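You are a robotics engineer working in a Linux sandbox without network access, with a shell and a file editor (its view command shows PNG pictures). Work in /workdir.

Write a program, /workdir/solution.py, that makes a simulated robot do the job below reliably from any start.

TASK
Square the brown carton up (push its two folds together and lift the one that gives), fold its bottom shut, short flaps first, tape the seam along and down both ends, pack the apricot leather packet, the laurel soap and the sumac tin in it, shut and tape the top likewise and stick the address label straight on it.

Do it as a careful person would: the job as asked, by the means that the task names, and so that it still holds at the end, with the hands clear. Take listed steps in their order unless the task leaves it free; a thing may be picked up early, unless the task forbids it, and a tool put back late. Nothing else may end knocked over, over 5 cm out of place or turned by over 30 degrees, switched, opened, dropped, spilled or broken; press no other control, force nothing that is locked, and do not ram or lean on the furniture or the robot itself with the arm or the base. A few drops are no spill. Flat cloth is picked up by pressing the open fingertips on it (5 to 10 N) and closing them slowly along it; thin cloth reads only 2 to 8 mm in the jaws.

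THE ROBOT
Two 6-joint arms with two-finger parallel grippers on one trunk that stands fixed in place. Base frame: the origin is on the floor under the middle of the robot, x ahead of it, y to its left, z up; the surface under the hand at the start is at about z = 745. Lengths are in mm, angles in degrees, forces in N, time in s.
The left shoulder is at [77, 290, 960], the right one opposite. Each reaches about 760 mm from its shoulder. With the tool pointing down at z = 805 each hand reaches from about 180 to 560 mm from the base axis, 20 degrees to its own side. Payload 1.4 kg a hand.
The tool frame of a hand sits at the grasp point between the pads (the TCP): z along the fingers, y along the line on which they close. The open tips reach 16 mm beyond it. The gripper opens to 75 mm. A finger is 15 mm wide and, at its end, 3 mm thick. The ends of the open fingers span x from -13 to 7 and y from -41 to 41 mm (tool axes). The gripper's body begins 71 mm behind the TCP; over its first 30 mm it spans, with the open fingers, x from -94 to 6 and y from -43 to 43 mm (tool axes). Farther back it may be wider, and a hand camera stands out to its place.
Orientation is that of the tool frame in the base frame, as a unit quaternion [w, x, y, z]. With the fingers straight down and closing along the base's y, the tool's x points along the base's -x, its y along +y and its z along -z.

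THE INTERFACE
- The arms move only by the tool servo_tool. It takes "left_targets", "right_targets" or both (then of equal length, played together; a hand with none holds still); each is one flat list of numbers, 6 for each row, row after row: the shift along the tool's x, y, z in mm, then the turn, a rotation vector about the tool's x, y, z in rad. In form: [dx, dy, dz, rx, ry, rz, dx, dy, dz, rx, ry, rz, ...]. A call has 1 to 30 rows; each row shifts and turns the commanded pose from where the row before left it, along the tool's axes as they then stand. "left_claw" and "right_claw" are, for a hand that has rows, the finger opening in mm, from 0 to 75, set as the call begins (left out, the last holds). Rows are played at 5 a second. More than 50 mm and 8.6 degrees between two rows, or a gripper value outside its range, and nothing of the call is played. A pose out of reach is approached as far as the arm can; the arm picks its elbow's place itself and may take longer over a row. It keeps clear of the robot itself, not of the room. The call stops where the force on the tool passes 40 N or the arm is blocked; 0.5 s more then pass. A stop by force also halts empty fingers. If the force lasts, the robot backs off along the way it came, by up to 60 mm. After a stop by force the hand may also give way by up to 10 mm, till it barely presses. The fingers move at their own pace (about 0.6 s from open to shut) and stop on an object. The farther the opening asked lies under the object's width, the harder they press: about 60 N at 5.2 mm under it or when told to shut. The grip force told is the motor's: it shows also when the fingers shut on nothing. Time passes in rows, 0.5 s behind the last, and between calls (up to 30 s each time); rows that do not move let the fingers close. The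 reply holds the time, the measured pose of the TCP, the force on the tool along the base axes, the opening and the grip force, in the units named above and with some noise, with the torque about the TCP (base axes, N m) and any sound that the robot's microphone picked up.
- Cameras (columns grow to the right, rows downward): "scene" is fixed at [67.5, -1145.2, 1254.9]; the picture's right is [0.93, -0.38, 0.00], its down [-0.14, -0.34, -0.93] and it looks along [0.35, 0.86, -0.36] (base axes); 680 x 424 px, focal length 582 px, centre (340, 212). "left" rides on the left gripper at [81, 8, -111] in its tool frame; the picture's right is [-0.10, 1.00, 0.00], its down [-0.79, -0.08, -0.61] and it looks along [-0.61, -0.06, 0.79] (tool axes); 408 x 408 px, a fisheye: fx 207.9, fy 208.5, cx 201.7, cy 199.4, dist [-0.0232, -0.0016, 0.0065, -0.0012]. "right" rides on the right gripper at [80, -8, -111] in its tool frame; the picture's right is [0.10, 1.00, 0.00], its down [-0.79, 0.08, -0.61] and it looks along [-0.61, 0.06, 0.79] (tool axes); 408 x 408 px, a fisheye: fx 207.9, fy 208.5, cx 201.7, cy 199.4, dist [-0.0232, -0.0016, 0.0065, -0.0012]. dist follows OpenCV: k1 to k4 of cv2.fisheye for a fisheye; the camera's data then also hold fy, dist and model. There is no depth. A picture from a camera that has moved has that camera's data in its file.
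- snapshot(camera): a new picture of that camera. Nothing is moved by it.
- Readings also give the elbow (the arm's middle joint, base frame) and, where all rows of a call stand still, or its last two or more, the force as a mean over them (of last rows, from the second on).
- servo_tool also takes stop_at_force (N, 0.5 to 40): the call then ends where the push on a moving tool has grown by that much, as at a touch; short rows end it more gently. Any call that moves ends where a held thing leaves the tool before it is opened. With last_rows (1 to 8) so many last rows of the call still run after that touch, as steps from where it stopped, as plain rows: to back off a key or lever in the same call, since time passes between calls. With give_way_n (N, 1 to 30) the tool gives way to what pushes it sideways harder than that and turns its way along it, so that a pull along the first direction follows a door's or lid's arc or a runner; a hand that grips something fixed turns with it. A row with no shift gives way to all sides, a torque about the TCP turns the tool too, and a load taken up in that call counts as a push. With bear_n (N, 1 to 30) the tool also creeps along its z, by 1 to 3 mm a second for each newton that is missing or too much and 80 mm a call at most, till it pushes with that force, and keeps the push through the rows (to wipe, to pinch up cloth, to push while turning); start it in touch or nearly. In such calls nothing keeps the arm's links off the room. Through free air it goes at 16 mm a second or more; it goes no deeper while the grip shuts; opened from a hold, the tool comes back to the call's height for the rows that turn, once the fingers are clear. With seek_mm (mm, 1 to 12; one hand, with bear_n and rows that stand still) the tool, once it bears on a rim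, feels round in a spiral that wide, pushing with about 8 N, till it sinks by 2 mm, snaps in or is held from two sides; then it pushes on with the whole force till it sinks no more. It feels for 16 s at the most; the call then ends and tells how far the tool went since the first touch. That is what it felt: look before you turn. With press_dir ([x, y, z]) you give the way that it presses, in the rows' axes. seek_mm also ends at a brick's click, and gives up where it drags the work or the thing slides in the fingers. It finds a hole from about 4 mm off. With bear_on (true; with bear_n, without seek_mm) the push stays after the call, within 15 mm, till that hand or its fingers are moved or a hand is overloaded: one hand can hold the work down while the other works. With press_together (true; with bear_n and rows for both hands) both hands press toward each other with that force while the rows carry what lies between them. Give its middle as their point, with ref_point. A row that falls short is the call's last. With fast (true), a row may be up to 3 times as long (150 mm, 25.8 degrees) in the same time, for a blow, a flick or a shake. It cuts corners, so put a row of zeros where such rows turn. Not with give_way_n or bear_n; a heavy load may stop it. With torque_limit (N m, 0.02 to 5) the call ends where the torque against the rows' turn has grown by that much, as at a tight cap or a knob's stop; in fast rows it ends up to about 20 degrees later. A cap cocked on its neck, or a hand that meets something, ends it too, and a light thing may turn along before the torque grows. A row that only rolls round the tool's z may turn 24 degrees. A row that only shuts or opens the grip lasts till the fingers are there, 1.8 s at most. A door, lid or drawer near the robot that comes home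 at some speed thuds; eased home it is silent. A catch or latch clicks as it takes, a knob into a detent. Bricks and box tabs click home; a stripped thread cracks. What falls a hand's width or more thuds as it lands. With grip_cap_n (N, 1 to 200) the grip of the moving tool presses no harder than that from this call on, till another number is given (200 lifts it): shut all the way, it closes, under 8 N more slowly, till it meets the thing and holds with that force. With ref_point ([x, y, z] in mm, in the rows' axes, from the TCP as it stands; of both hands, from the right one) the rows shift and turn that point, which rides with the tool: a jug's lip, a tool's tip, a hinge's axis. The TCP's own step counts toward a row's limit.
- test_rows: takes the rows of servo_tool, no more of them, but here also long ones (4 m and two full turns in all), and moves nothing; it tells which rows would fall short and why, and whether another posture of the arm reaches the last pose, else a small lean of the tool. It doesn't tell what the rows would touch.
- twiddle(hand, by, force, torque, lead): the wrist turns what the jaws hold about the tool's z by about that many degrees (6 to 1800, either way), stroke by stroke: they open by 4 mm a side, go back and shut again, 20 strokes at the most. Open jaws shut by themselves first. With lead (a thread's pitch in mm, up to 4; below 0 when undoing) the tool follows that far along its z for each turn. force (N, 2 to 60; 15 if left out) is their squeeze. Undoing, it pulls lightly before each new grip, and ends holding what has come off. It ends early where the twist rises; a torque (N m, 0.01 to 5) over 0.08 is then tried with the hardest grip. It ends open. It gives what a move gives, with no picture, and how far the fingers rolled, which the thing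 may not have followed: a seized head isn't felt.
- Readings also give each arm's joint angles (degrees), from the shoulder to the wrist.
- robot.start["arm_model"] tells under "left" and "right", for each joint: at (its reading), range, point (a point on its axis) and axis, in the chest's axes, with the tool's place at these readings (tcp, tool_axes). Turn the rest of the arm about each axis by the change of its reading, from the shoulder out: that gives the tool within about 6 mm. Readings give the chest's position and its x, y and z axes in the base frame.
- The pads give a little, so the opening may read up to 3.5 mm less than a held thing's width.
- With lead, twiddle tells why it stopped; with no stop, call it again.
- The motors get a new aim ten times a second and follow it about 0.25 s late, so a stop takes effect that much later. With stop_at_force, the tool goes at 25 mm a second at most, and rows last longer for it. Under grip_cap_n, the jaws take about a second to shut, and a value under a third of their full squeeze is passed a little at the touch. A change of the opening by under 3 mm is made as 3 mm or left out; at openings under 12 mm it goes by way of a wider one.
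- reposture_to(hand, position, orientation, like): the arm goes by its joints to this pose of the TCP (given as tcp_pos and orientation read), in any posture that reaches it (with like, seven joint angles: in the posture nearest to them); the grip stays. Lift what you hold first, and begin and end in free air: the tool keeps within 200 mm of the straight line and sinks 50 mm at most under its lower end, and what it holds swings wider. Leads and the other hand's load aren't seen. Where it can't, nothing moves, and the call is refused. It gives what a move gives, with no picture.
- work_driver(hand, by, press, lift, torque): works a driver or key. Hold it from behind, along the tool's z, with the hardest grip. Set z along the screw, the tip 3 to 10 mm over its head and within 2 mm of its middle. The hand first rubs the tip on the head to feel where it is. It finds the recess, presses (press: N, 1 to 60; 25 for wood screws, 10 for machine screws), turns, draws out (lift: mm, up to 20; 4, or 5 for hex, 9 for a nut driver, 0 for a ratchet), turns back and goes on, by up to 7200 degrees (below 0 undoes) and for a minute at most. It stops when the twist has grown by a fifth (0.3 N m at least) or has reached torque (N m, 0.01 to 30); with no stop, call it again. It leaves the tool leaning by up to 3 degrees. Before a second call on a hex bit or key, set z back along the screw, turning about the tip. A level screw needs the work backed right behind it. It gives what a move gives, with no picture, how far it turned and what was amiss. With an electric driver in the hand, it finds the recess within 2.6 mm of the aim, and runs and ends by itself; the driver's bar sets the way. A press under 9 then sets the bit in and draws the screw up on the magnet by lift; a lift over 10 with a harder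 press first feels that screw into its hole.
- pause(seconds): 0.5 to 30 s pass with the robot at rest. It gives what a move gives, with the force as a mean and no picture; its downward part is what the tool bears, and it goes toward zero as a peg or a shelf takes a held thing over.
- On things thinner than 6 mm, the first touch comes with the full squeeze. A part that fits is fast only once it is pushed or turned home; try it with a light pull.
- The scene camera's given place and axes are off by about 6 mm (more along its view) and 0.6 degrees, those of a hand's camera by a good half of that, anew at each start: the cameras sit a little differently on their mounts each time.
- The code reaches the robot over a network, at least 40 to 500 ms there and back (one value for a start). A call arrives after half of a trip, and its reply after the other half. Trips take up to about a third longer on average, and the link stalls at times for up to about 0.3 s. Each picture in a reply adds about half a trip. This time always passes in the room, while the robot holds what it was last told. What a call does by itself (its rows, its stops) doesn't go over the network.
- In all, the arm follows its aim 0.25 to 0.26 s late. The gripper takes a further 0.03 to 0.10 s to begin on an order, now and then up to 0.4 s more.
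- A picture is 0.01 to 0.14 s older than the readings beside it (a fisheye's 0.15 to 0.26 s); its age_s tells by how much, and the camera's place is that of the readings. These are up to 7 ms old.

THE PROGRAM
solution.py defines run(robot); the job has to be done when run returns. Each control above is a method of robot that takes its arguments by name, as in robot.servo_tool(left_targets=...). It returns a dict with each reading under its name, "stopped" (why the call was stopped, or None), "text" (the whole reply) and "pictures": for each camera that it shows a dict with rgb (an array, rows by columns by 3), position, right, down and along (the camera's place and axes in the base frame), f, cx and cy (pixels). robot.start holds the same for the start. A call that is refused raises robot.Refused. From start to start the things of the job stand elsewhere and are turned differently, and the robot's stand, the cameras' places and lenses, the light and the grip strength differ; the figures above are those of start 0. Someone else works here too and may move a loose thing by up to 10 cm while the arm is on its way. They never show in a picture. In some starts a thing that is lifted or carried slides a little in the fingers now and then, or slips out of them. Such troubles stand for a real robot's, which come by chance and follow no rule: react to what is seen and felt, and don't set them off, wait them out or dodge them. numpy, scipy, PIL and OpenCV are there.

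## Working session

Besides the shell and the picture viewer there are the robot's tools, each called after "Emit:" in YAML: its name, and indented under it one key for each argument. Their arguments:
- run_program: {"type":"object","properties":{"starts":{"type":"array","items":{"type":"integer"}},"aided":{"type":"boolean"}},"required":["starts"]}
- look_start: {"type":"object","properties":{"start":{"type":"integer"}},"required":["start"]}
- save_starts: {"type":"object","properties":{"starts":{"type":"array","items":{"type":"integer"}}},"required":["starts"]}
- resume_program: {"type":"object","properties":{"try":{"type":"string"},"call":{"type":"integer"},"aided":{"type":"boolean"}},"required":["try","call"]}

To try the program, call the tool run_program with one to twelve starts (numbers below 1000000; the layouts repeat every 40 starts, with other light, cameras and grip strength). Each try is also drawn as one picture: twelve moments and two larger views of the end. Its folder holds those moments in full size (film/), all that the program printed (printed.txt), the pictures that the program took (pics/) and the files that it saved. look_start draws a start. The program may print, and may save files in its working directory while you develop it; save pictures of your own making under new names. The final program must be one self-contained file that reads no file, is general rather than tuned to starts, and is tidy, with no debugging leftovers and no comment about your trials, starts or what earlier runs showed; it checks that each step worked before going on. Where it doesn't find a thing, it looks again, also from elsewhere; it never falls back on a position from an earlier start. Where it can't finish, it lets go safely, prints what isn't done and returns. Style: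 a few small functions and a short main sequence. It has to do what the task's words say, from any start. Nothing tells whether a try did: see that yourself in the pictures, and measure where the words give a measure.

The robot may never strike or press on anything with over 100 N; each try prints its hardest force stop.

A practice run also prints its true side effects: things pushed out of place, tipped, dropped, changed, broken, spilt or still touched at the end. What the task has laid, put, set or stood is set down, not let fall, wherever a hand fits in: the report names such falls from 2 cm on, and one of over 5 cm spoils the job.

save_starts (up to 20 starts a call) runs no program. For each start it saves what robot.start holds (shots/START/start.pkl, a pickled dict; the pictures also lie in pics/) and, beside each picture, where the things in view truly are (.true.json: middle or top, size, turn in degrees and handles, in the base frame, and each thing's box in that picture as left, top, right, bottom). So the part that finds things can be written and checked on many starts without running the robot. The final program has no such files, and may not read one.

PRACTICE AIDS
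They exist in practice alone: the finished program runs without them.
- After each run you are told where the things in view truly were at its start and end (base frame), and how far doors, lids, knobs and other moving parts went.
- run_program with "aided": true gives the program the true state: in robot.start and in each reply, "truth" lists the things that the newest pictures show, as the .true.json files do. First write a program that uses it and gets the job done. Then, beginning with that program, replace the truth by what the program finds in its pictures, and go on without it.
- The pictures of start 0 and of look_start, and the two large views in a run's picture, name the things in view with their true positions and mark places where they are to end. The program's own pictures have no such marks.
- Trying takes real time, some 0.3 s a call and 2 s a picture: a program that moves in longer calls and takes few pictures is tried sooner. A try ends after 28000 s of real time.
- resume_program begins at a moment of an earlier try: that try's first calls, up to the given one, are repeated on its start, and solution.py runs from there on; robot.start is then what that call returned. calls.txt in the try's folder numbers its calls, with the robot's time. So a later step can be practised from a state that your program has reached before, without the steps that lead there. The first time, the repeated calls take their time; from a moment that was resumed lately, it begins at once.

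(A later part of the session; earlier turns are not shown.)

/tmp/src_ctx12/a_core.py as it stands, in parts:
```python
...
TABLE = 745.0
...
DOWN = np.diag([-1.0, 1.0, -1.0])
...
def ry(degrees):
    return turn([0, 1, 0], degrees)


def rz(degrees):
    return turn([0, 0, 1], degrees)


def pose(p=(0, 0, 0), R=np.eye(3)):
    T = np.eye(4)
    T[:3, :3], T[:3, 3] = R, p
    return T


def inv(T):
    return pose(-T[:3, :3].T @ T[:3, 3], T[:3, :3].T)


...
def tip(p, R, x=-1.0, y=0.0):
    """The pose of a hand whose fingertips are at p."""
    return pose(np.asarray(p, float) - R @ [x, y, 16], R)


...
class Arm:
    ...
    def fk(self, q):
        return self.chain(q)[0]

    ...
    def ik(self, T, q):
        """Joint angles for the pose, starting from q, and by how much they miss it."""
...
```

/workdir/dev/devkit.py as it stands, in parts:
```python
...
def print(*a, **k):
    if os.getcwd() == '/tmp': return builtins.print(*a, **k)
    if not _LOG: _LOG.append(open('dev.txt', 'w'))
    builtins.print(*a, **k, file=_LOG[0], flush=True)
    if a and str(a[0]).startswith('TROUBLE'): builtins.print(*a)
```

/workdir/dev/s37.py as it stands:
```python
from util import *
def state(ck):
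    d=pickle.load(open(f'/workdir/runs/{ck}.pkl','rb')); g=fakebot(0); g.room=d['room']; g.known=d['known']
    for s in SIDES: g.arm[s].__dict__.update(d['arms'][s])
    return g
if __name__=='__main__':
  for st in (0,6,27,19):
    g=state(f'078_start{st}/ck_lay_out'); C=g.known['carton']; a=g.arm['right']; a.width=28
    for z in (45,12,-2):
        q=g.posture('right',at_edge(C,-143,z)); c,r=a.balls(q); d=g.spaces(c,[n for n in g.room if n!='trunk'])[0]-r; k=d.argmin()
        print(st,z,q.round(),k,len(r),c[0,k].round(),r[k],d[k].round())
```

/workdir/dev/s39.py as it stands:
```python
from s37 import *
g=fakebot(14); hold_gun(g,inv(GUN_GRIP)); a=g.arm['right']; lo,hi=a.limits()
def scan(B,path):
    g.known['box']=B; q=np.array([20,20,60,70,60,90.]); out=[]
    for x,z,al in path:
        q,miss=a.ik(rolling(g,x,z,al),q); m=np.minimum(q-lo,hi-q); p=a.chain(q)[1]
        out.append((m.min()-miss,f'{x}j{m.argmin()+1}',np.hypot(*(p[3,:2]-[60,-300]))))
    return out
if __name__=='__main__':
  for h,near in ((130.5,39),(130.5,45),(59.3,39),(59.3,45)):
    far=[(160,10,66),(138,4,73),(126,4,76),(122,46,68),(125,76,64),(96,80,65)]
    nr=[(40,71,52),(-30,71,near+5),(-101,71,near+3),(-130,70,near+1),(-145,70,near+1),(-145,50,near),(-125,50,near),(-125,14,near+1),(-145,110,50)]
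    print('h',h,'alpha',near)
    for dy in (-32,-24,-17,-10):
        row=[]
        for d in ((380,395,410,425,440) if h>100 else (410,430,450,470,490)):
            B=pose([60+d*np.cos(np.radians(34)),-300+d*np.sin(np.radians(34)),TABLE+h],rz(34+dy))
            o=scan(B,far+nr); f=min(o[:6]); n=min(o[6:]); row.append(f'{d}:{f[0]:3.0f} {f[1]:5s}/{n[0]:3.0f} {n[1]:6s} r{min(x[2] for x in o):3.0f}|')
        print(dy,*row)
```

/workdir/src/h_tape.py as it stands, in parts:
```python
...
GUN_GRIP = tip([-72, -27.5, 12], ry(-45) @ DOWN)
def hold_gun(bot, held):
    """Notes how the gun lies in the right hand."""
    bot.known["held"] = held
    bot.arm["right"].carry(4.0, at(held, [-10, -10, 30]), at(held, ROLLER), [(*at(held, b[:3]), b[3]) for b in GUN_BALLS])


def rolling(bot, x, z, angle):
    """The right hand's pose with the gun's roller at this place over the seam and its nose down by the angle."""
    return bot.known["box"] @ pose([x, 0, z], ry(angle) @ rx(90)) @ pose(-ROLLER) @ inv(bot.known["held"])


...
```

```bash
cd /workdir/dev && cat > s41.py <<'E'
from s39 import *
far=[(160,10,66),(138,4,73),(126,4,76),(122,46,68),(125,76,64),(96,80,65)]
nr=[(40,71,52),(-30,71,48),(-101,71,47),(-130,70,45),(-145,70,45),(-145,50,44),(-125,50,44),(-125,14,43),(-145,110,50)]
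def grip(angle,x=-72): return tip([x,-27.5,12],ry(-angle)@DOWN)
h=130.5
for ang,x in ((45,-72),(50,-72),(40,-72),(45,-85)):
  for slip in (0,5.5):
    hold_gun(g,pose(R=ry(slip))@inv(grip(ang,x))@pose([slip,0,0])); print('grip',ang,x,'slip',slip)
    for dy in (-27,-22,-17):
        row=[]
        for d in (385,395,405,415):
            B=pose([60+d*np.cos(np.radians(34)),-300+d*np.sin(np.radians(34)),TABLE+h],rz(34+dy))
            o=scan(B,far+nr); f=min(o[:6]); n=min(o[6:]); row.append(f'{d}:{f[0]:3.0f} {f[1]:5s}/{n[0]:3.0f} {n[1]:6s}|')
        print(dy,*row)
hold_gun(g,inv(GUN_GRIP)); g.known['box']=pose([397,-60,877],rz(13)); q=np.array([20,20,60,70,60,90.])
for p in far+nr: q,m=a.ik(rolling(g,*p),q); print(p,q.round(),round(m),a.fk(q)[:3,3].round(),a.fk(q)[:3,2].round(2))
print(a.range.T)
E
python3 s41.py
```

```text
grip 45 -72 slip 0
-27 385: 18 96j6 /-37 -145j6| 395: 17 96j6 /-28 -145j6| 405: 16 126j4/-21 -145j6| 415: 15 126j4/-16 -145j6|
-22 385: 11 126j4/ 13 -125j2| 395: 10 126j4/ 14 -145j6| 405:  7 126j4/ 13 -145j6| 415:  4 126j4/ 13 -145j6|
-17 385:  2 126j4/-12 -145j4| 395: -3 126j4/  3 -145j4| 405:-37 126j4/  8 -145j4| 415:-45 126j4/ 12 -145j4|
grip 45 -72 slip 5.5
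-27 385: 14 126j4/-75 -145j6| 395: 13 126j4/-60 -145j6| 405: 11 126j4/-49 -145j6| 415:  9 126j4/-40 -145j6|
-22 385:  8 126j4/  2 -145j6| 395:  6 126j4/  4 -145j6| 405:  3 126j4/  5 -145j6| 415:-13 126j4/  5 -145j6|
-17 385: -2 126j4/ -2 -145j4| 395:-24 126j4/  5 -145j4| 405:-539 96j2 /-609 -145j2| 415:-541 96j2 /-607 -145j2|
grip 50 -72 slip 0
-27 385: 16 126j4/-66 -145j6| 395: 15 126j4/-53 -145j6| 405: 13 126j4/-43 -145j6| 415: 11 126j4/-35 -145j6|
-22 385:  9 126j4/  4 -145j6| 395:  7 126j4/  5 -145j6| 405:  5 126j4/  6 -145j6| 415:  0 126j4/  6 -145j6|
-17 385:  1 126j4/  2 -145j4| 395:-12 126j4/  6 -145j4| 405:-534 96j2 /-604 -145j2| 415:-49 126j4/ 14 -145j4|
grip 50 -72 slip 5.5
-27 385: 11 126j4/-107 -145j6| 395: 10 126j4/-89 -145j6| 405:  8 126j4/-74 -145j6| 415:  5 126j4/-62 -145j6|
-22 385:  5 126j4/-44 -145j6| 395:  3 126j4/-27 -145j6| 405: -6 126j4/-15 -145j6| 415:-565 96j2 /-651 -145j2|
-17 385:-12 126j4/  4 -145j4| 395:-49 126j4/  8 -145j4| 405:-555 96j2 /-627 -145j2| 415:-556 96j2 /-625 -145j2|
grip 40 -72 slip 0
-27 385: 19 96j6 /-10 -145j6| 395: 18 96j6 / -6 -145j6| 405: 18 96j6 / -3 -145j6| 415: 17 96j6 / -0 -145j6|
-22 385: 13 126j4/ 15 -145j4| 395: 12 126j4/ 18 -145j2| 405: 10 126j4/ 19 -125j3| 415:  7 126j4/ 18 -145j6|
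-17 385:  3 126j4/-30 -145j4| 395:  0 126j4/ -2 -145j4| 405:-22 126j4/  5 -145j4| 415:-502 96j2 /-567 -145j2|
grip 40 -72 slip 5.5
-27 385: 17 126j4/-44 -145j6| 395: 16 126j4/-34 -145j6| 405: 15 126j4/-26 -145j6| 415: 13 126j4/-20 -145j6|
-22 385: 10 126j4/ 12 -125j2| 395:  8 126j4/ 14 -145j6| 405:  6 126j4/ 13 -145j6| 415:  2 126j4/ 12 -145j6|
-17 385:  1 126j4/-22 -145j4| 395:-12 126j4/  1 -145j4| 405:-523 96j2 /-592 -145j2| 415:-47 126j4/ 10 -145j4|
grip 45 -85 slip 0
-27 385: 16 126j4/-55 -145j6| 395: 15 126j4/-42 -145j6| 405: 13 126j4/-33 -145j6| 415: 12 126j4/-26 -145j6|
-22 385:  8 126j4/ 11 -125j2| 395:  6 126j4/ 12 -145j6| 405:  4 126j4/ 11 -145j6| 415: -2 126j4/ 11 -145j6|
-17 385: -5 126j4/-39 -145j4| 395:-25 126j4/ -7 -145j4| 405:-529 96j2 /-598 -145j2| 415:-530 96j2 /-596 -145j2|
grip 45 -85 slip 5.5
-27 385: 12 126j4/-98 -145j6| 395: 10 126j4/-79 -145j6| 405:  8 126j4/-64 -145j6| 415:  6 126j4/-53 -145j6|
-22 385:  4 126j4/-20 -145j6| 395:  2 126j4/ -5 -145j6| 405: -8 126j4/  1 -145j6| 415:-561 96j2 /-645 -145j2|
-17 385:-23 126j4/-34 -145j4| 395:-43 126j4/  1 -145j4| 405:-68 126j4/  5 -145j4| 415:-551 96j2 /-618 -145j2|
(160, 10, 66) [16. 37. 56. 60. 46. 93.] 0 [ 504.  -24. 1071.] [ 0.1  0.8 -0.7]
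(138, 4, 73) [16. 45. 42. 74. 46. 93.] 0 [ 505.  -23. 1069.] [ 0.   0.7 -0.7]
(126, 4, 76) [16. 48. 35. 80. 46. 93.] 0 [ 503.  -24. 1070.] [ 0.   0.7 -0.7]
(122, 46, 68) [16. 32. 56. 68. 46. 94.] 0 [ 474.  -31. 1108.] [ 0.1  0.8 -0.7]
(125, 76, 64) [16. 28. 56. 67. 46. 94.] 0 [ 464.  -33. 1135.] [ 0.1  0.8 -0.6]
(96, 80, 65) [16. 22. 64. 67. 46. 94.] 0 [ 439.  -39. 1140.] [ 0.1  0.8 -0.6]
(40, 71, 52) [ 17.  -9. 109.  39.  48.  95.] 0 [ 345.  -60. 1115.] [ 0.3  0.8 -0.6]
(-30, 71, 48) [ 19. -29. 125.  38.  49.  96.] 0 [ 266.  -79. 1108.] [ 0.3  0.8 -0.5]
(-101, 71, 47) [ 23. -48. 133.  46.  52.  99.] 0 [ 194.  -95. 1106.] [ 0.3  0.8 -0.5]
(-130, 70, 45) [ 27. -58. 137.  48.  56. 102.] 0 [ 161. -103. 1102.] [ 0.3  0.8 -0.5]
(-145, 70, 45) [ 30. -62. 137.  51.  58. 104.] 0 [ 146. -106. 1102.] [ 0.3  0.8 -0.5]
(-145, 50, 44) [ 31. -66. 143.  48.  59. 105.] 0 [ 143. -107. 1080.] [ 0.3  0.8 -0.5]
(-125, 50, 44) [ 27. -60. 142.  44.  56. 102.] 0 [ 163. -102. 1080.] [ 0.3  0.8 -0.5]
(-125, 14, 43) [ 28. -65. 152.  38.  57. 102.] 0 [ 160. -103. 1042.] [ 0.3  0.8 -0.5]
(-145, 110, 50) [ 27. -49. 121.  60.  55. 103.] 0 [ 160. -103. 1151.] [ 0.3  0.8 -0.5]
[[-148.  -88.    2.  -88.    2. -118.]
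 [ 173.  118.  175.   88.  178.  118.]]
```

```bash
cd /workdir && ls src dev | head -120 && wc -l src/*.py && cat dev/mk.sh dev/go.sh dev/dryall.sh dev/e39.py dev/all.py
```

```text
dev:
all.py
ba0.py
ba1.py
ba2.py
ba3.py
ba4.py
ba5.py
ba6.py
base.py
cam.py
devkit.py
dry.py
dryall.sh
e1.py
e10.py
e11.py
e12.py
e13.py
e14.py
e15.py
e16.py
e17.py
e18.py
e19.py
e2.py
e20.py
e21.py
e22.py
e23.py
e24.py
e25.py
e26.py
e27.py
e28.py
e29.py
e3.py
e30.py
e31.py
e32.py
e33.py
e34.py
e35.py
e36.py
e37.py
e38.py
e39.py
e4.py
e40.py
e5.py
e6.py
e7.py
e8.py
e9.py
fit0.py
fit1.py
fit2.py
fr.py
gen1.py
go.sh
k.py
k1.py
kin.py
kp.py
ly.py
mk.sh
ov.py
ov2.py
rig0.py
rooms.pkl
s1.py
s10.py
s11.py
s12.py
s13.py
s14.py
s15.py
s16.py
s17.py
s18.py
s19.py
s2.py
s20.py
s21.py
s22.py
s23.py
s24.py
s25.py
s26.py
s27.py
s28.py
s29.py
s3.py
s30.py
s31.py
s32.py
s33.py
s34.py
s35.py
s36.py
s37.py
s38.py
s39.py
s4.py
s40.py
s41.py
s5.py
s6.py
s7.py
s8.py
s9.py
t1.py
t10.py
t11.py
t12.py
t13.py
t14.py
t2.py
t3.py
t4.py
  591 src/a_core.py
  178 src/c_vision.py
   86 src/d_survey.py
   44 src/e_carton.py
  210 src/f_square.py
  150 src/g_fold.py
  206 src/h_tape.py
   95 src/i_turn.py
  100 src/j_pack.py
  121 src/k_label.py
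 1781 total
#!/bin/bash
# mk.sh exp.py : solution.py = src + devkit + experiment
cd /workdir; cat src/[a-y]_*.py dev/devkit.py dev/all.py "$@" > solution.py
#!/bin/bash
# go.sh exp.py start : build + dry run
cd /workdir; rm -f v/a.png; dev/mk.sh $1; python3 dev/dry.py ${2:-14} > /tmp/dry.txt 2>&1; grep -E "DRY|TROUBLE" /tmp/dry.txt | cut -c1-160 | head -${3:-14}; grep -A40 Traceback /tmp/dry.txt | grep -v '\^\^' | tail -9 | cut -c1-200; echo built
#!/bin/bash
# dryall.sh exp.py starts... : dry runs, worst line per (function, kind)
cd /workdir; dev/mk.sh $1; shift
echo "$@" | tr ' ' '\n' | OMP_NUM_THREADS=1 OPENBLAS_NUM_THREADS=1 xargs -P2 -I{} sh -c 'python3 dev/dry.py {} > /tmp/dry_{}.txt 2>&1'
python3 - "$@" <<'P'
import sys,re
for st in sys.argv[1:]:
    t=open(f'/tmp/dry_{st}.txt').read(); W={}
    for m in re.finditer(r'DRY: (\w+) \d+ (room \w+ \w+|body \w+ \w+|table \w+ \w+|arms \S+|short \w+) (.*)',t):
        if re.match(r'room \w+ (packet|soap|tin|gun)',m[2]) and m[1] in ('pick','lift_gun','put_gun'): continue
        v=re.match(r'-?\d+',m[3]); k=m[1]+':'+m[2].replace('right','R').replace('left','L').replace('room ','').replace(' ','.')
        W[k]=min(W.get(k,99),int(v[0])) if v else ''
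    tr=re.findall(r'TROUBLE.*',t)+(t.strip().split('\n')[-3:] if 'Traceback' in t else [])
    print(st,*[f'{k}{v}' for k,v in W.items()],*[x.replace("'","")[:170] for x in tr])
P
def run(robot): stages(robot, *ALL)
def fold_top(bot): fold_short(bot); fold_long(bot)
def fold_bottom(bot): fold_short(bot); fold_long(bot)
def tape_bottom(bot): take_gun(bot); tape(bot); put_gun(bot)
def tape_top(bot): take_gun(bot); tape(bot); put_gun(bot)
ALL = [survey, lay_out, crack_open, push_folds, stand_up, fold_bottom, tape_bottom, turn_over, pack, fold_top, tape_top, stick_label, inspect]
```

```bash
cd /workdir && cat src/a_core.py
```

```text
"""Erects a flat carton, tapes its bottom, packs it, tapes its top and labels it."""
import functools
import itertools
import re

import cv2
import numpy as np
from scipy.optimize import least_squares
from scipy.spatial.transform import Rotation

SIDES = ("left", "right")
TABLE = 745.0
UP = np.array([0.0, 0.0, 1.0])
DOWN = np.diag([-1.0, 1.0, -1.0])
REST = [-12, 5, 95, 62, 90, 0]


class Trouble(Exception):
    """A step did not work."""


class Dropped(Trouble):
    """What a hand held has slipped out of it."""


# ---------------------------------------------------------------- geometry

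def unit(v):
    v = np.asarray(v, float)
    return v / np.linalg.norm(v)


def turn(axis, degrees):
    return cv2.Rodrigues(unit(axis) * np.radians(degrees))[0]


def rx(degrees):
    return turn([1, 0, 0], degrees)


def ry(degrees):
    return turn([0, 1, 0], degrees)


def rz(degrees):
    return turn([0, 0, 1], degrees)


def pose(p=(0, 0, 0), R=np.eye(3)):
    T = np.eye(4)
    T[:3, :3], T[:3, 3] = R, p
    return T


def inv(T):
    return pose(-T[:3, :3].T @ T[:3, 3], T[:3, :3].T)


def at(T, points):
    return np.asarray(points, float) @ T[:3, :3].T + T[:3, 3]


def shifted(T, by):
    return pose(T[:3, 3] + by, T[:3, :3])


def rotvec(R):
    return Rotation.from_matrix(R).as_rotvec()


def nudged(T, x):
    """T turned by x[:3] (degrees) and shifted by x[3:], both in its own axes."""
    return T @ pose(x[3:6], cv2.Rodrigues(np.radians(x[:3]))[0])


def blend(A, B, s):
    spin = cv2.Rodrigues(s * rotvec(A[:3, :3].T @ B[:3, :3]))[0]
    return pose(A[:3, 3] + s * (B[:3, 3] - A[:3, 3]), A[:3, :3] @ spin)


def gap(A, B):
    """Distance (mm) and angle (degrees) between two poses."""
    return np.linalg.norm(A[:3, 3] - B[:3, 3]), np.degrees(np.linalg.norm(rotvec(A[:3, :3].T @ B[:3, :3])))


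def axes(z, x):
    """The rotation with this z axis, and its x axis as near to x as can be."""
    z = unit(z)
    x = unit(np.asarray(x, float) - z * np.dot(z, x))
    return np.column_stack([x, np.cross(z, x), z])


def heading(v):
    return np.degrees(np.arctan2(v[1], v[0]))


def wrap(degrees, period=360):
    return (degrees + period / 2) % period - period / 2


def block(T, *size):
    """An obstacle: the pose of its middle and its half sizes."""
    return T, np.array(size) / 2


def hand(bearing, tilt, roll=0):
    """A hand that points down, is rolled, and is then tilted to point toward the bearing."""
    return rz(bearing) @ ry(-tilt) @ rz(roll) @ DOWN


def tip(p, R, x=-1.0, y=0.0):
    """The pose of a hand whose fingertips are at p."""
    return pose(np.asarray(p, float) - R @ [x, y, 16], R)


def back(T, distance):
    return T @ pose([0, 0, -distance])


def other(side):
    return SIDES[side == "left"]


# ---------------------------------------------------------------- arms

class Arm:
    """Kinematics of one arm, with the difference between its motors and its links."""

    JOINTS = [0, 1, 3, 4, 5, 6]
    FLEX = np.array([0, 0.055, 0.055, 0.27, 0.44, 0])  # degrees per N m
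    PLAY = np.array([0, 0, 0, 0.09, 0.08, 0])
    LAG = np.array([0.12, 0.04, 0.02, 0.02, 0.04, 0.05])  # of the links behind the motors
    GIVE = np.degrees(1 / np.array([80, 80, 80, 10, 10, 10]))  # of the motors, in degrees per N m
    DRAG = np.array([0.12, 0.4, 0.25, 0.25, 0.25, 0.18])  # by how many degrees friction holds each joint back
    FINGER = [(-1, 0, 10, 6), (-6, 1, -4, 10), (-10, 2, -22, 13), (-30, 3, -24, 11), (-15, 8, -46, 18),
              (-50, 4, -46, 15)]

    def __init__(self, start, side):
        model = start["arm_model"][side]
        self.side = side
        self.zero, self.range, self.point, self.axis = (
            np.array(model[key], float)[self.JOINTS] for key in ("at", "range", "point", "axis"))
        self.axis /= np.linalg.norm(self.axis, axis=1, keepdims=True)
        self.twist = np.zeros((6, 4, 4))
        self.twist[:, :3, :3] = np.cross(np.eye(3), self.axis[:, None])
        self.twist[:, :3, 3] = np.cross(self.point, self.axis)
        self.tool = pose(model["tcp"], axes(model["tool_axes"][2], model["tool_axes"][0]))
        self.chest = pose(start["chest position"], axes(start["chest axes"][2], start["chest axes"][0]))
        self.offset = np.zeros(6)
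        self.mount = np.zeros(6)
        self.rise = 0.0
        self.tint = np.zeros(3)
        self.carry()
        self.reread(start)

    def carry(self, weight=0.0, centre=(0, 0, 0), contact=(0, 0, 0), load=()):
        """Tells what the hand holds: its weight, and in the tool's axes its centre, pushing point and spheres."""
        self.weight, self.centre, self.contact, self.load = weight, centre, contact, list(load)

    def chain(self, q):
        """The tool's pose, and a point and the direction of every joint's axis; q may hold many postures."""
        angles = np.radians(q - self.zero)[..., None, None]
        links = np.eye(4) + np.sin(angles) * self.twist + (1 - np.cos(angles)) * (self.twist @ self.twist)
        frames = [self.chest @ links[..., 0, :, :]]
        for i in range(1, 6):
            frames.append(frames[-1] @ links[..., i, :, :])
        frames = np.stack(frames, -3)
        points = (frames[..., :3, :3] @ self.point[..., None])[..., 0] + frames[..., :3, 3]
        return frames[..., 5, :, :] @ self.tool, points, (frames[..., :3, :3] @ self.axis[..., None])[..., 0]

    def balls(self, q):
        """Centres and radii of spheres that cover the hand, what it holds and the arm."""
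        F, p, dirs = self.chain(np.atleast_2d(q))
        hand = [(81, 8 if self.side == "left" else -8, -111, 23), (20, 0, -118, 10), (45, 0, -116, 10)]
        hand += [(-44, 0, z, 32) for z in (-100, -130, -166)]
        hand += [(x, y, -72, 24) for x in (-18, -45, -73) for y in (-21, 21)]
        hand += [(x, k * (self.width / 2 + y), z, r) for k in (-1, 1) for x, y, z, r in self.FINGER]
        hand = np.array(hand + self.load)
        centres = [hand[:, :3] @ F[:, :3, :3].transpose(0, 2, 1) + F[:, None, :3, 3], p[:, 4:5] + 10 * dirs[:, 4:5],
                   np.linspace(p[:, 3], p[:, 2], 7, axis=1), np.linspace(p[:, 2], p[:, 1], 6, axis=1)[:, :4]]
        return np.concatenate(centres, 1), np.r_[hand[:, 3], 36, 38, [35] * 6, [43] * 4]

    def fk(self, q):
        return self.chain(q)[0]

    def limits(self):
        return (self.range + self.offset[:, None] + [2.5, -2.5]).T

    def ik(self, T, q):
        """Joint angles for the pose, starting from q, and by how much they miss it."""
        low, high = self.limits()
        for _ in range(40):
            F, points, dirs = self.chain(q)
            miss = np.r_[T[:3, 3] - F[:3, 3], 200 * cv2.Rodrigues(T[:3, :3] @ F[:3, :3].T)[0].ravel()]
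            if np.linalg.norm(miss) < 0.1:
                break
            J = np.vstack([np.cross(dirs, F[:3, 3] - points).T, 200 * dirs.T])
            step = np.degrees(np.linalg.solve(J.T @ J + 20 * np.eye(6), J.T @ miss))
            q, before = np.clip(q + step * min(1, 25 / np.abs(step).max()), low, high), q
            if np.abs(q - before).max() < 0.003:
                break
        return q, np.linalg.norm(miss)

    def reach(self, T):
        """Like ik, from the present posture or else from one of some usual ones."""
        best = self.ik(T, self.q)
        for roll in (0.0, 90.0, -90.0):
            if best[1] > 3:
                best = min(best, self.ik(T, np.array([20, 10, 90, 50, 90, roll])), key=lambda pair: pair[1])
        return best

    def sag(self, q):
        """How far the links bend under their own weight, in degrees at each joint."""
        F, p, dirs = self.chain(q)
        centres = np.array([(p[1] + p[2]) / 2, (p[2] + p[3]) / 2, p[4], p[5], at(F, [-44, 0, -100])])
        weights = np.outer([1.5, 1.0, 0.45, 0.4, 0.6], -9.81e-3 * UP)
        torque = np.array([np.cross(centres[max(j - 1, 0):] - p[j], weights[max(j - 1, 0):]).sum(0) @ dirs[j]
                           for j in range(6)])
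        return self.FLEX * torque + self.PLAY * np.tanh(torque / 0.08)

    def read(self, reply):
        w, x, y, z = reply[self.side + "_orientation"]
        self.told = pose(reply[self.side + "_tcp_pos"] + self.rise * UP, Rotation.from_quat([x, y, z, w]).as_matrix())
        self.motors = np.array(reply[self.side + "_joint angles"], float)[self.JOINTS]
        self.force = np.array(reply.get(self.side + "_mean force", reply[self.side + "_wrist_force"]), float)
        self.width = reply[self.side + "_grip_width"]

    def reread(self, reply):
        """Takes the measured pose as the commanded one, as the robot does after a stop."""
        self.read(reply)
        self.sent, self.aim, self.push, self.sense = self.told, self.motors, np.zeros(3), np.zeros(6)
        self.rebase()

    def lift(self, by):
        """Raises the frame in which true poses are told."""
        self.rise += by
        self.chest, self.told, self.sent = (shifted(T, by * UP) for T in (self.chest, self.told, self.sent))
        self.rebase()

    def rebase(self):
        self.q = self.links() + self.offset
        self.goal = self.true()

    def strain(self):
        """The torque that each motor gives beyond the arm's own weight and friction."""
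        return (self.aim - self.motors - self.sense * self.DRAG) / self.GIVE

    def links(self):
        return self.motors + self.sag(self.motors) - self.FLEX * self.strain() - self.LAG * self.sense

    def true(self):
        """Where the tool really is."""
        return self.fk(self.links() + self.offset) @ inv(self.fk(self.motors)) @ self.told

    def felt(self):
        """The force that the hand exerts, from how far its motors lag."""
        F, points, dirs = self.chain(self.links() + self.offset)
        torque = self.strain() - np.cross(dirs, at(F, self.centre) - points) @ (self.weight * UP) / 1000
        trust = self.GIVE / self.DRAG
        levers = np.cross(dirs, at(F, self.contact) - points) / 1000
        return np.linalg.lstsq(levers * trust[:, None], torque * trust, rcond=None)[0]

    def bearing(self, p):
        """The direction in which a place lies from this arm's shoulder."""
        return heading(np.asarray(p)[:2] - self.point[0, :2])

    def aim_for(self, row):
        """The motors' aim for a row: the links' angles, the tool's push and the way each joint is turning."""
        q, push, sense = np.split(row, [6, 9])
        F, points, dirs = self.chain(q)
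        torque = sum(np.cross(dirs, at(F, point) - points) @ force / 1000
                     for point, force in ((self.contact, push), (self.centre, self.weight * UP)))
        return q - self.offset - self.sag(q) + torque * (self.GIVE + self.FLEX) + sense * (self.DRAG + self.LAG)

    def order(self, row):
        return self.fk(self.aim_for(row))

    def row(self):
        return np.r_[self.q, self.push, self.sense]


class Robot:
    """Moves the hands through true poses."""

    def __init__(self, robot):
        self.robot = robot
        self.arm = {side: Arm(robot.start, side) for side in SIDES}
        self.reply = robot.start
        self.known = {}
        self.heard = ""
        self.room = {"table": [block(pose([600, 0, TABLE - 100]), 1000, 2000, 200)],
                     "trunk": [block(pose([0, 0, 785]), 330, 1000, 200)]}

    def spaces(self, points, without=()):
        """The distance of each point from the nearest thing in the room."""
        T, half = map(np.array, zip(*[b for name, parts in self.room.items() if name not in without for b in parts]))
        out = np.abs((points.reshape(-1, 3) - T[:, None, :3, 3]) @ T[:, :3, :3]) - half[:, None]
        apart = np.linalg.norm(np.maximum(out, 0), axis=-1) + np.minimum(out.max(-1), 0)
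        return apart.min(0).reshape(points.shape[:-1])

    def apart(self, side, q):
        """For each posture, the least room between this arm and the other."""
        (centres, radii), arm = self.arm[side].balls(q), self.arm[other(side)]
        others, widths = arm.balls(arm.q)
        return (np.linalg.norm(centres[:, :, None] - others[0], axis=-1) - radii[:, None] - widths).min((1, 2)) - 10

    def clearance(self, side, q, without=()):
        """For each posture, the least room between this arm and the things or the other arm."""
        centres, radii = self.arm[side].balls(q)
        room = (self.spaces(centres, without) - radii).min(1)
        return room if other(side) in without else np.minimum(room, self.apart(side, q))

    def ease(self, side, poses, without=()):
        """How well the hand gets through the poses: its least room in mm, less where joints near their limits."""
        arm, rows = self.arm[side], []
        for T in poses:
            q, miss = arm.ik(T, rows[-1]) if rows else arm.reach(T)
            if miss > 3:
                return -40 - miss
            rows.append(q)
        low, high = arm.limits()
        return min(self.clearance(side, np.array(rows), without).min(), 3 * np.minimum(rows - low, high - rows).min())

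    def choose(self, side, ways, without=(), enough=20, least=0):
        """The first of the ways (lists of poses) that has room enough, else the one with the most."""
        best = (least, None)
        for way in ways:
            best = max(best, (self.ease(side, way, without), way), key=lambda pair: pair[0])
            if best[0] >= enough:
                break
        if best[1] is None:
            raise Trouble(f"the {side} hand has no room to work")
        return best[1]

    def route(self, side, end, margin=22):
        """Postures that lead the arm to the end posture, clear of everything."""
        arm, rng = self.arm[side], np.random.default_rng(0)
        s = np.linspace(0, 1, 41)
        ends = self.clearance(side, np.array([arm.q, end])) - 1
        need = np.minimum(margin, np.minimum(ends[0] + 60 * s, ends[1] + 60 * (1 - s)))
        waves = np.sin(np.outer(s, [1, 2, 3]) * np.pi)
        best, bends, (low, high) = (np.inf, None, None), np.zeros((3, 6)), arm.limits()
        low[2] = min(30, arm.q[2], end[2])
        spare = np.minimum(3 * waves[:, :1], 1) * (3 + arm.weight * np.array([0, 0, 0, 2, 2, 1]))
        for n in range(1500):
            trial = bends + min(n, 1) * rng.normal(0, rng.choice([2, 6, 16]), (3, 6)) / [[1], [2], [3]]
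            way = np.clip(np.linspace(arm.q, end, 41) + waves @ trial, low + spare, high - spare)
            lack = np.maximum(need - self.clearance(side, way), 0)
            cost = lack.sum() + 0.3 * np.linalg.norm(np.diff(way, axis=0), axis=1).sum()
            if cost < best[0]:
                best, bends = (cost, lack.max(), way), trial
            if best[1] < 1 or best[1] < 5 and n > 200:
                break
        if best[1] > margin / 2:
            raise Trouble(f"the {side} hand finds no free way to {arm.fk(end)[:3, 3].round()}")
        count = int(np.abs(np.diff(best[2], axis=0)).max() * 40 / 7) + 2
        return [np.array([np.interp(t, s, joint) for joint in best[2].T]) for t in np.linspace(0, 1, count)[1:]]

    def go(self, side, to, claw=None, hold=0):
        """Brings one hand through free air to a pose or a posture."""
        if claw is not None and abs(claw - self.arm[side].width) > 3:
            self.grip(side, claw, 3)
        for _ in range(3):
            way = self.route(side, self.posture(side, to) if np.ndim(to) == 2 else np.array(to, float))
            if self.play({side: way + way[-1:] * hold}, {}):
                return
        raise Trouble(f"the {side} hand was stopped on its way")

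    def meet(self, left, right, claws=(None, None)):
        """Brings both hands to their poses, one after the other; the right one makes way first if it has to."""
        if self.apart("left", self.posture("left", left))[0] < 30:
            self.go("right", REST)
        self.go("left", left, claws[0])
        self.go("right", right, claws[1])

    def move(self, left=None, right=None, speed=150, spin=38, hold=0, **options):
        """Moves along straight lines through the poses; tells whether it got to the end."""
        ways = {s: w if isinstance(w, list) else [w] for s, w in zip(SIDES, (left, right)) if w is not None}
        now = {s: self.arm[s].goal for s in ways}
        rows = {s: [] for s in ways}
        for i in range(max(map(len, ways.values()))):
            to = {s: w[min(i, len(w) - 1)] for s, w in ways.items()}
            n = int(np.ceil(max(5 * max(np.divide(gap(now[s], to[s]), (speed, spin))) for s in ways) - 0.01)) or 1
            for s in ways:
                rows[s] += [blend(now[s], to[s], (k + 1) / n) for k in range(n)]
            now = to
        return self.play({s: self.solve(s, r + r[-1:] * hold) for s, r in rows.items()}, options)

    def solve(self, side, poses):
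        arm, rows = self.arm[side], []
        q = arm.q
        for T in poses:
            q, miss = arm.ik(T, q)
            if miss > 12:
                raise Trouble(f"the {side} hand cannot reach {T[:3, 3].round()}")
            rows.append(q)
        return rows

    def swing(self, left=None, right=None, hold=0, **options):
        """Moves through free air by the joints, to poses or to joint angles."""
        ends = {s: self.posture(s, w) if np.ndim(w) == 2 else np.array(w, float)
                for s, w in zip(SIDES, (left, right)) if w is not None}
        n = int(max(np.abs(q - self.arm[s].q).max() for s, q in ends.items()) / 8) + 1
        return self.play({s: list(np.linspace(self.arm[s].q, q, n + 1)[1:]) + [q] * hold for s, q in ends.items()},
                         options)

    def posture(self, side, T):
        q, miss = self.arm[side].reach(T)
        if miss > 3:
            raise Trouble(f"the {side} hand cannot reach {T[:3, 3].round()}")
        return q

    def play(self, rows, options):
        """Sends rows of joint angles, split into steps and calls that the servo accepts."""
        steps = {s: [] for s in rows}
        last = {s: (self.arm[s].row(), self.arm[s].sent) for s in rows}
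        for s, angles in rows.items():
            arm = self.arm[s]
            pushes = np.linspace(arm.push, options.pop(s + "_push", arm.push), len(angles) + 1)
            senses = [arm.sense]
            for step in np.diff([arm.q, *angles], axis=0):
                senses.append(np.clip(senses[-1] + step / 0.12, -1, 1))
            rows[s] = np.hstack([angles, pushes[1:], senses[1:]])
        for row in zip(*rows.values()):
            ends = {s: (r, self.arm[s].order(r)) for s, r in zip(rows, row)}
            n = int(max(max(np.divide(gap(last[s][1], ends[s][1]), (46, 8))) for s in rows)) + 1
            for s in rows:
                between = np.linspace(last[s][0], ends[s][0], n + 1)[1:-1]
                steps[s] += [(r, self.arm[s].order(r)) for r in between] + [ends[s]]
            last = ends
        count = len(next(iter(steps.values())))
        return all(self.send({s: steps[s][first:first + 30] for s in rows}, options) for first in range(0, count, 30))

    def send(self, steps, options):
        call = dict(options)
        for side, part in steps.items():
            poses = [self.arm[side].sent] + [T for _, T in part]
            call[side + "_targets"] = [float(v) for A, B in zip(poses, poses[1:]) for D in [inv(A) @ B]
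                                       for v in (*D[:3, 3], *rotvec(D[:3, :3]))]
        self.reply = reply = self.robot.servo_tool(**call)
        self.heard += " ".join(re.findall(r"heard:.*", reply["text"]))
        short = re.findall(r"(\w+) hand out of reach[^\n]*?\(row (\d+):[^\n]*?short by ([\d.]+) mm", reply["text"])
        for side, arm in self.arm.items():
            arm.read(reply)
            if reply["stopped"]:
                arm.reread(reply)
            elif side in steps:
                k = int(short[0][1]) - 1 if short else len(steps[side]) - 1
                before = steps[side][k - 1] if k else (arm.row(), arm.sent)
                row, T = steps[side][k]
                lost = sum(float(mm) for hand, _, mm in short if hand == side) / (gap(before[1], T)[0] + 1e-6)
                row, arm.sent = row + min(lost, 1) * (before[0] - row), blend(T, before[1], min(lost, 1))
                arm.q, arm.push, arm.sense = np.split(row, [6, 9])
                arm.goal, arm.aim = arm.fk(arm.q), arm.aim_for(row)
        for side in re.findall(r"(left|right) hand\): the held thing left", reply["stopped"] or ""):
            self.arm[side].carry()
            raise Dropped(f"what the {side} hand held has slipped out")
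        return not (reply["stopped"] or short)

    def grip(self, side, width, rows=4, **options):
        self.move(**{side: self.arm[side].goal, side + "_claw": float(width)}, hold=rows - 1, **options)
        return self.arm[side].width

    def settle(self, side, T, within=1.5):
        """Moves to the pose in free air and makes up for the joints' friction."""
        arm = self.arm[side]
        self.move(**{side: T})
        for _ in range(2):
            off, tilt = gap(arm.true(), T)
            if off > within or tilt > 1:
                self.move(**{side: arm.goal @ inv(arm.true()) @ T})

    def look(self, name):
        picture = self.robot.snapshot(camera=name)["pictures"][name]
        return View(picture, self.arm.get(name), self.arm.values())


# ---------------------------------------------------------------- cameras

class View:
    """A picture with its camera; a hand's camera follows the arm's calibration."""

    def __init__(self, picture, arm, arms):
        self.rgb = np.ascontiguousarray(picture["rgb"])
        self.f = np.array([picture["f"], picture.get("fy", picture["f"])])
        self.c = np.array([picture["cx"], picture["cy"]])
        self.k = np.r_[picture["dist"][::-1], 1] if picture.get("model") == "fisheye" else None
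        self.T = pose(picture["position"], axes(picture["along"], picture["right"]))
        self.arm, self.balls = arm, [a.balls(a.links() + a.offset) for a in arms if a is not arm]
        self.covered = []
        if arm:
            self.q, self.opening = arm.links(), arm.width
            self.on_tool = inv(arm.fk(arm.motors)) @ shifted(self.T, arm.rise * UP)
            self.place()

    def place(self):
        self.hand = self.arm.fk(self.q + self.arm.offset)
        self.T = nudged(self.hand @ self.on_tool, self.arm.mount)

    def pixels(self, points):
        X = (np.asarray(points, float) - self.T[:3, 3]) @ self.T[:3, :3]
        if self.k is None:
            return X[..., :2] / np.maximum(X[..., 2:], 1e-3) * self.f + self.c
        r = np.linalg.norm(X[..., :2], axis=-1, keepdims=True) + 1e-9
        angle = np.minimum(np.arctan2(r, X[..., 2:]), 1.5)
        return X[..., :2] / r * angle * np.polyval(self.k, angle ** 2) * self.f + self.c

    def bearings(self, uv):
        """Unit rays in the camera's own axes."""
        m = (np.asarray(uv, float) - self.c) / self.f
        r = np.linalg.norm(m, axis=-1, keepdims=True) + 1e-9
        angle = np.arctan(r) if self.k is None else r
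        for _ in range(0 if self.k is None else 5):
            angle = r / np.polyval(self.k, angle ** 2)
        return np.concatenate([m / r * np.sin(angle), np.cos(angle)], -1)

    def on_level(self, uv, z):
        ray = self.bearings(uv) @ self.T[:3, :3].T
        return self.T[:3, 3] + ray * (z - self.T[2, 3]) / np.minimum(ray[..., 2:], -1e-3)

    def clear(self):
        """1 where the picture shows the room rather than the hand or the lens's rim."""
        mask = cv2.fillPoly(np.ones(self.rgb.shape[:2], np.uint8), self.covered, 0)
        for centres, radii in self.balls:
            far = np.linalg.norm(centres[0] - self.T[:3, 3], axis=1)
            for uv, r in zip(self.pixels(centres[0]), 1.1 * self.f[0] * radii / far):
                cv2.circle(mask, np.clip(uv, -999, 1999).astype(int).tolist(), int(r) + 1, 0, -1)
        if self.arm:
            rows, cols = np.indices(mask.shape)
            mask[np.hypot(cols - self.c[0], rows - self.c[1]) > 212] = 0
            y = self.opening / 2
            parts = [[(x, s * w, z) for x, z, thick in ((9, 18, 6), (-15, 18, 6), (10, -66, 34), (-96, -66, 30))
                      for w in (y - 3, y + thick)] for s in (-1, 1)]
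            parts.append([(x, w, z) for x in (12, -96) for w in (-48, 48) for z in (-60, -100)])
            parts.append([(x, w, z) for x in (-6, -80) for w in (-34, 34) for z in (-90, -200)])
            for corners in map(np.array, parts):
                cloud = np.linspace(corners[:, None], corners[None], 5).reshape(-1, 3)
                cv2.fillConvexPoly(mask, cv2.convexHull(self.pixels(at(self.hand, cloud)).astype(np.int32)), 0)
        return mask


# ---------------------------------------------------------------- calibration

def matched_rays(views):
    """Features seen in two views: the views' indices and the ray in each."""
    sift, found = cv2.SIFT_create(contrastThreshold=0.012, enable_precise_upscale=True), []
    for view in views:
        mask = cv2.erode(view.clear(), np.ones((9, 9), np.uint8))
        keys, d = sift.detectAndCompute(cv2.cvtColor(view.rgb, cv2.COLOR_RGB2GRAY), mask)
        small = np.array([key.size < 9 for key in keys])
        found.append((view.bearings([key.pt for key in keys])[small], np.sqrt(d / d.sum(1, keepdims=True))[small]))
    out = []
    for i, (a, da) in enumerate(found):
        for j, (b, db) in enumerate(found[:i]):
            dist = np.sqrt(np.maximum(2 - 2 * da @ db.T, 0))
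            k, two = dist.argmin(1), np.partition(dist, 1, axis=1)[:, :2]
            normal = np.cross(unit(views[j].T[:3, 3] - views[i].T[:3, 3]), a @ views[i].T[:3, :3].T)
            good = (two[:, 0] < 0.75 * two[:, 1]) & (dist.argmin(0)[k] == np.arange(len(k)))
            good &= np.abs((normal * (b[k] @ views[j].T[:3, :3].T)).sum(1)) < 0.25
            out += [(i, j, a[m], b[k[m]]) for m in np.flatnonzero(good)]
    return [np.array(column) for column in zip(*out)]


def calibrate(arms, views):
    """Fits the joints' offsets and the cameras' mounts so that the views agree with each other."""
    i, j, a, b = matched_rays(views)
    spread = np.tile([0.6, 0.3, 0.4, 1.5, 1.5, 4, 0.3, 0.3, 0.3, 3, 3, 6], 2)

    def misfit(x):
        for arm, values in zip(arms, (x * spread).reshape(2, 2, 6)):
            arm.offset, arm.mount = values
        for view in views:
            view.place()
        T = np.array([view.T for view in views])
        ra, rb = np.einsum("nij,nj->ni", T[i, :3, :3], a), np.einsum("nij,nj->ni", T[j, :3, :3], b)
        na, nb = (np.cross(T[j, :3, 3] - T[i, :3, 3], r) for r in (ra, rb))
        return 208 * (na * rb).sum(1) / np.sqrt((na ** 2).sum(1) + (nb ** 2).sum(1))

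    x = np.zeros(24)
    for scale in (12, 6, 3, 2, 1, 1, 0.6, 0.6, 0.6):
        r = misfit(x)
        J = np.column_stack([(misfit(x + 1e-3 * e) - r) / 1e-3 for e in np.eye(24)])
        step = np.zeros(24)
        for _ in range(6):
            w = 1 / (1 + ((r + J @ step) / scale) ** 2) / (3 * scale) ** 2
            step = -np.linalg.solve(J.T * w @ J + np.eye(24), J.T * w @ r + x)
        x += step
    agreeing = np.count_nonzero(np.abs(misfit(x)) < 1)
    for arm in arms:
        arm.rebase()
    return agreeing
```

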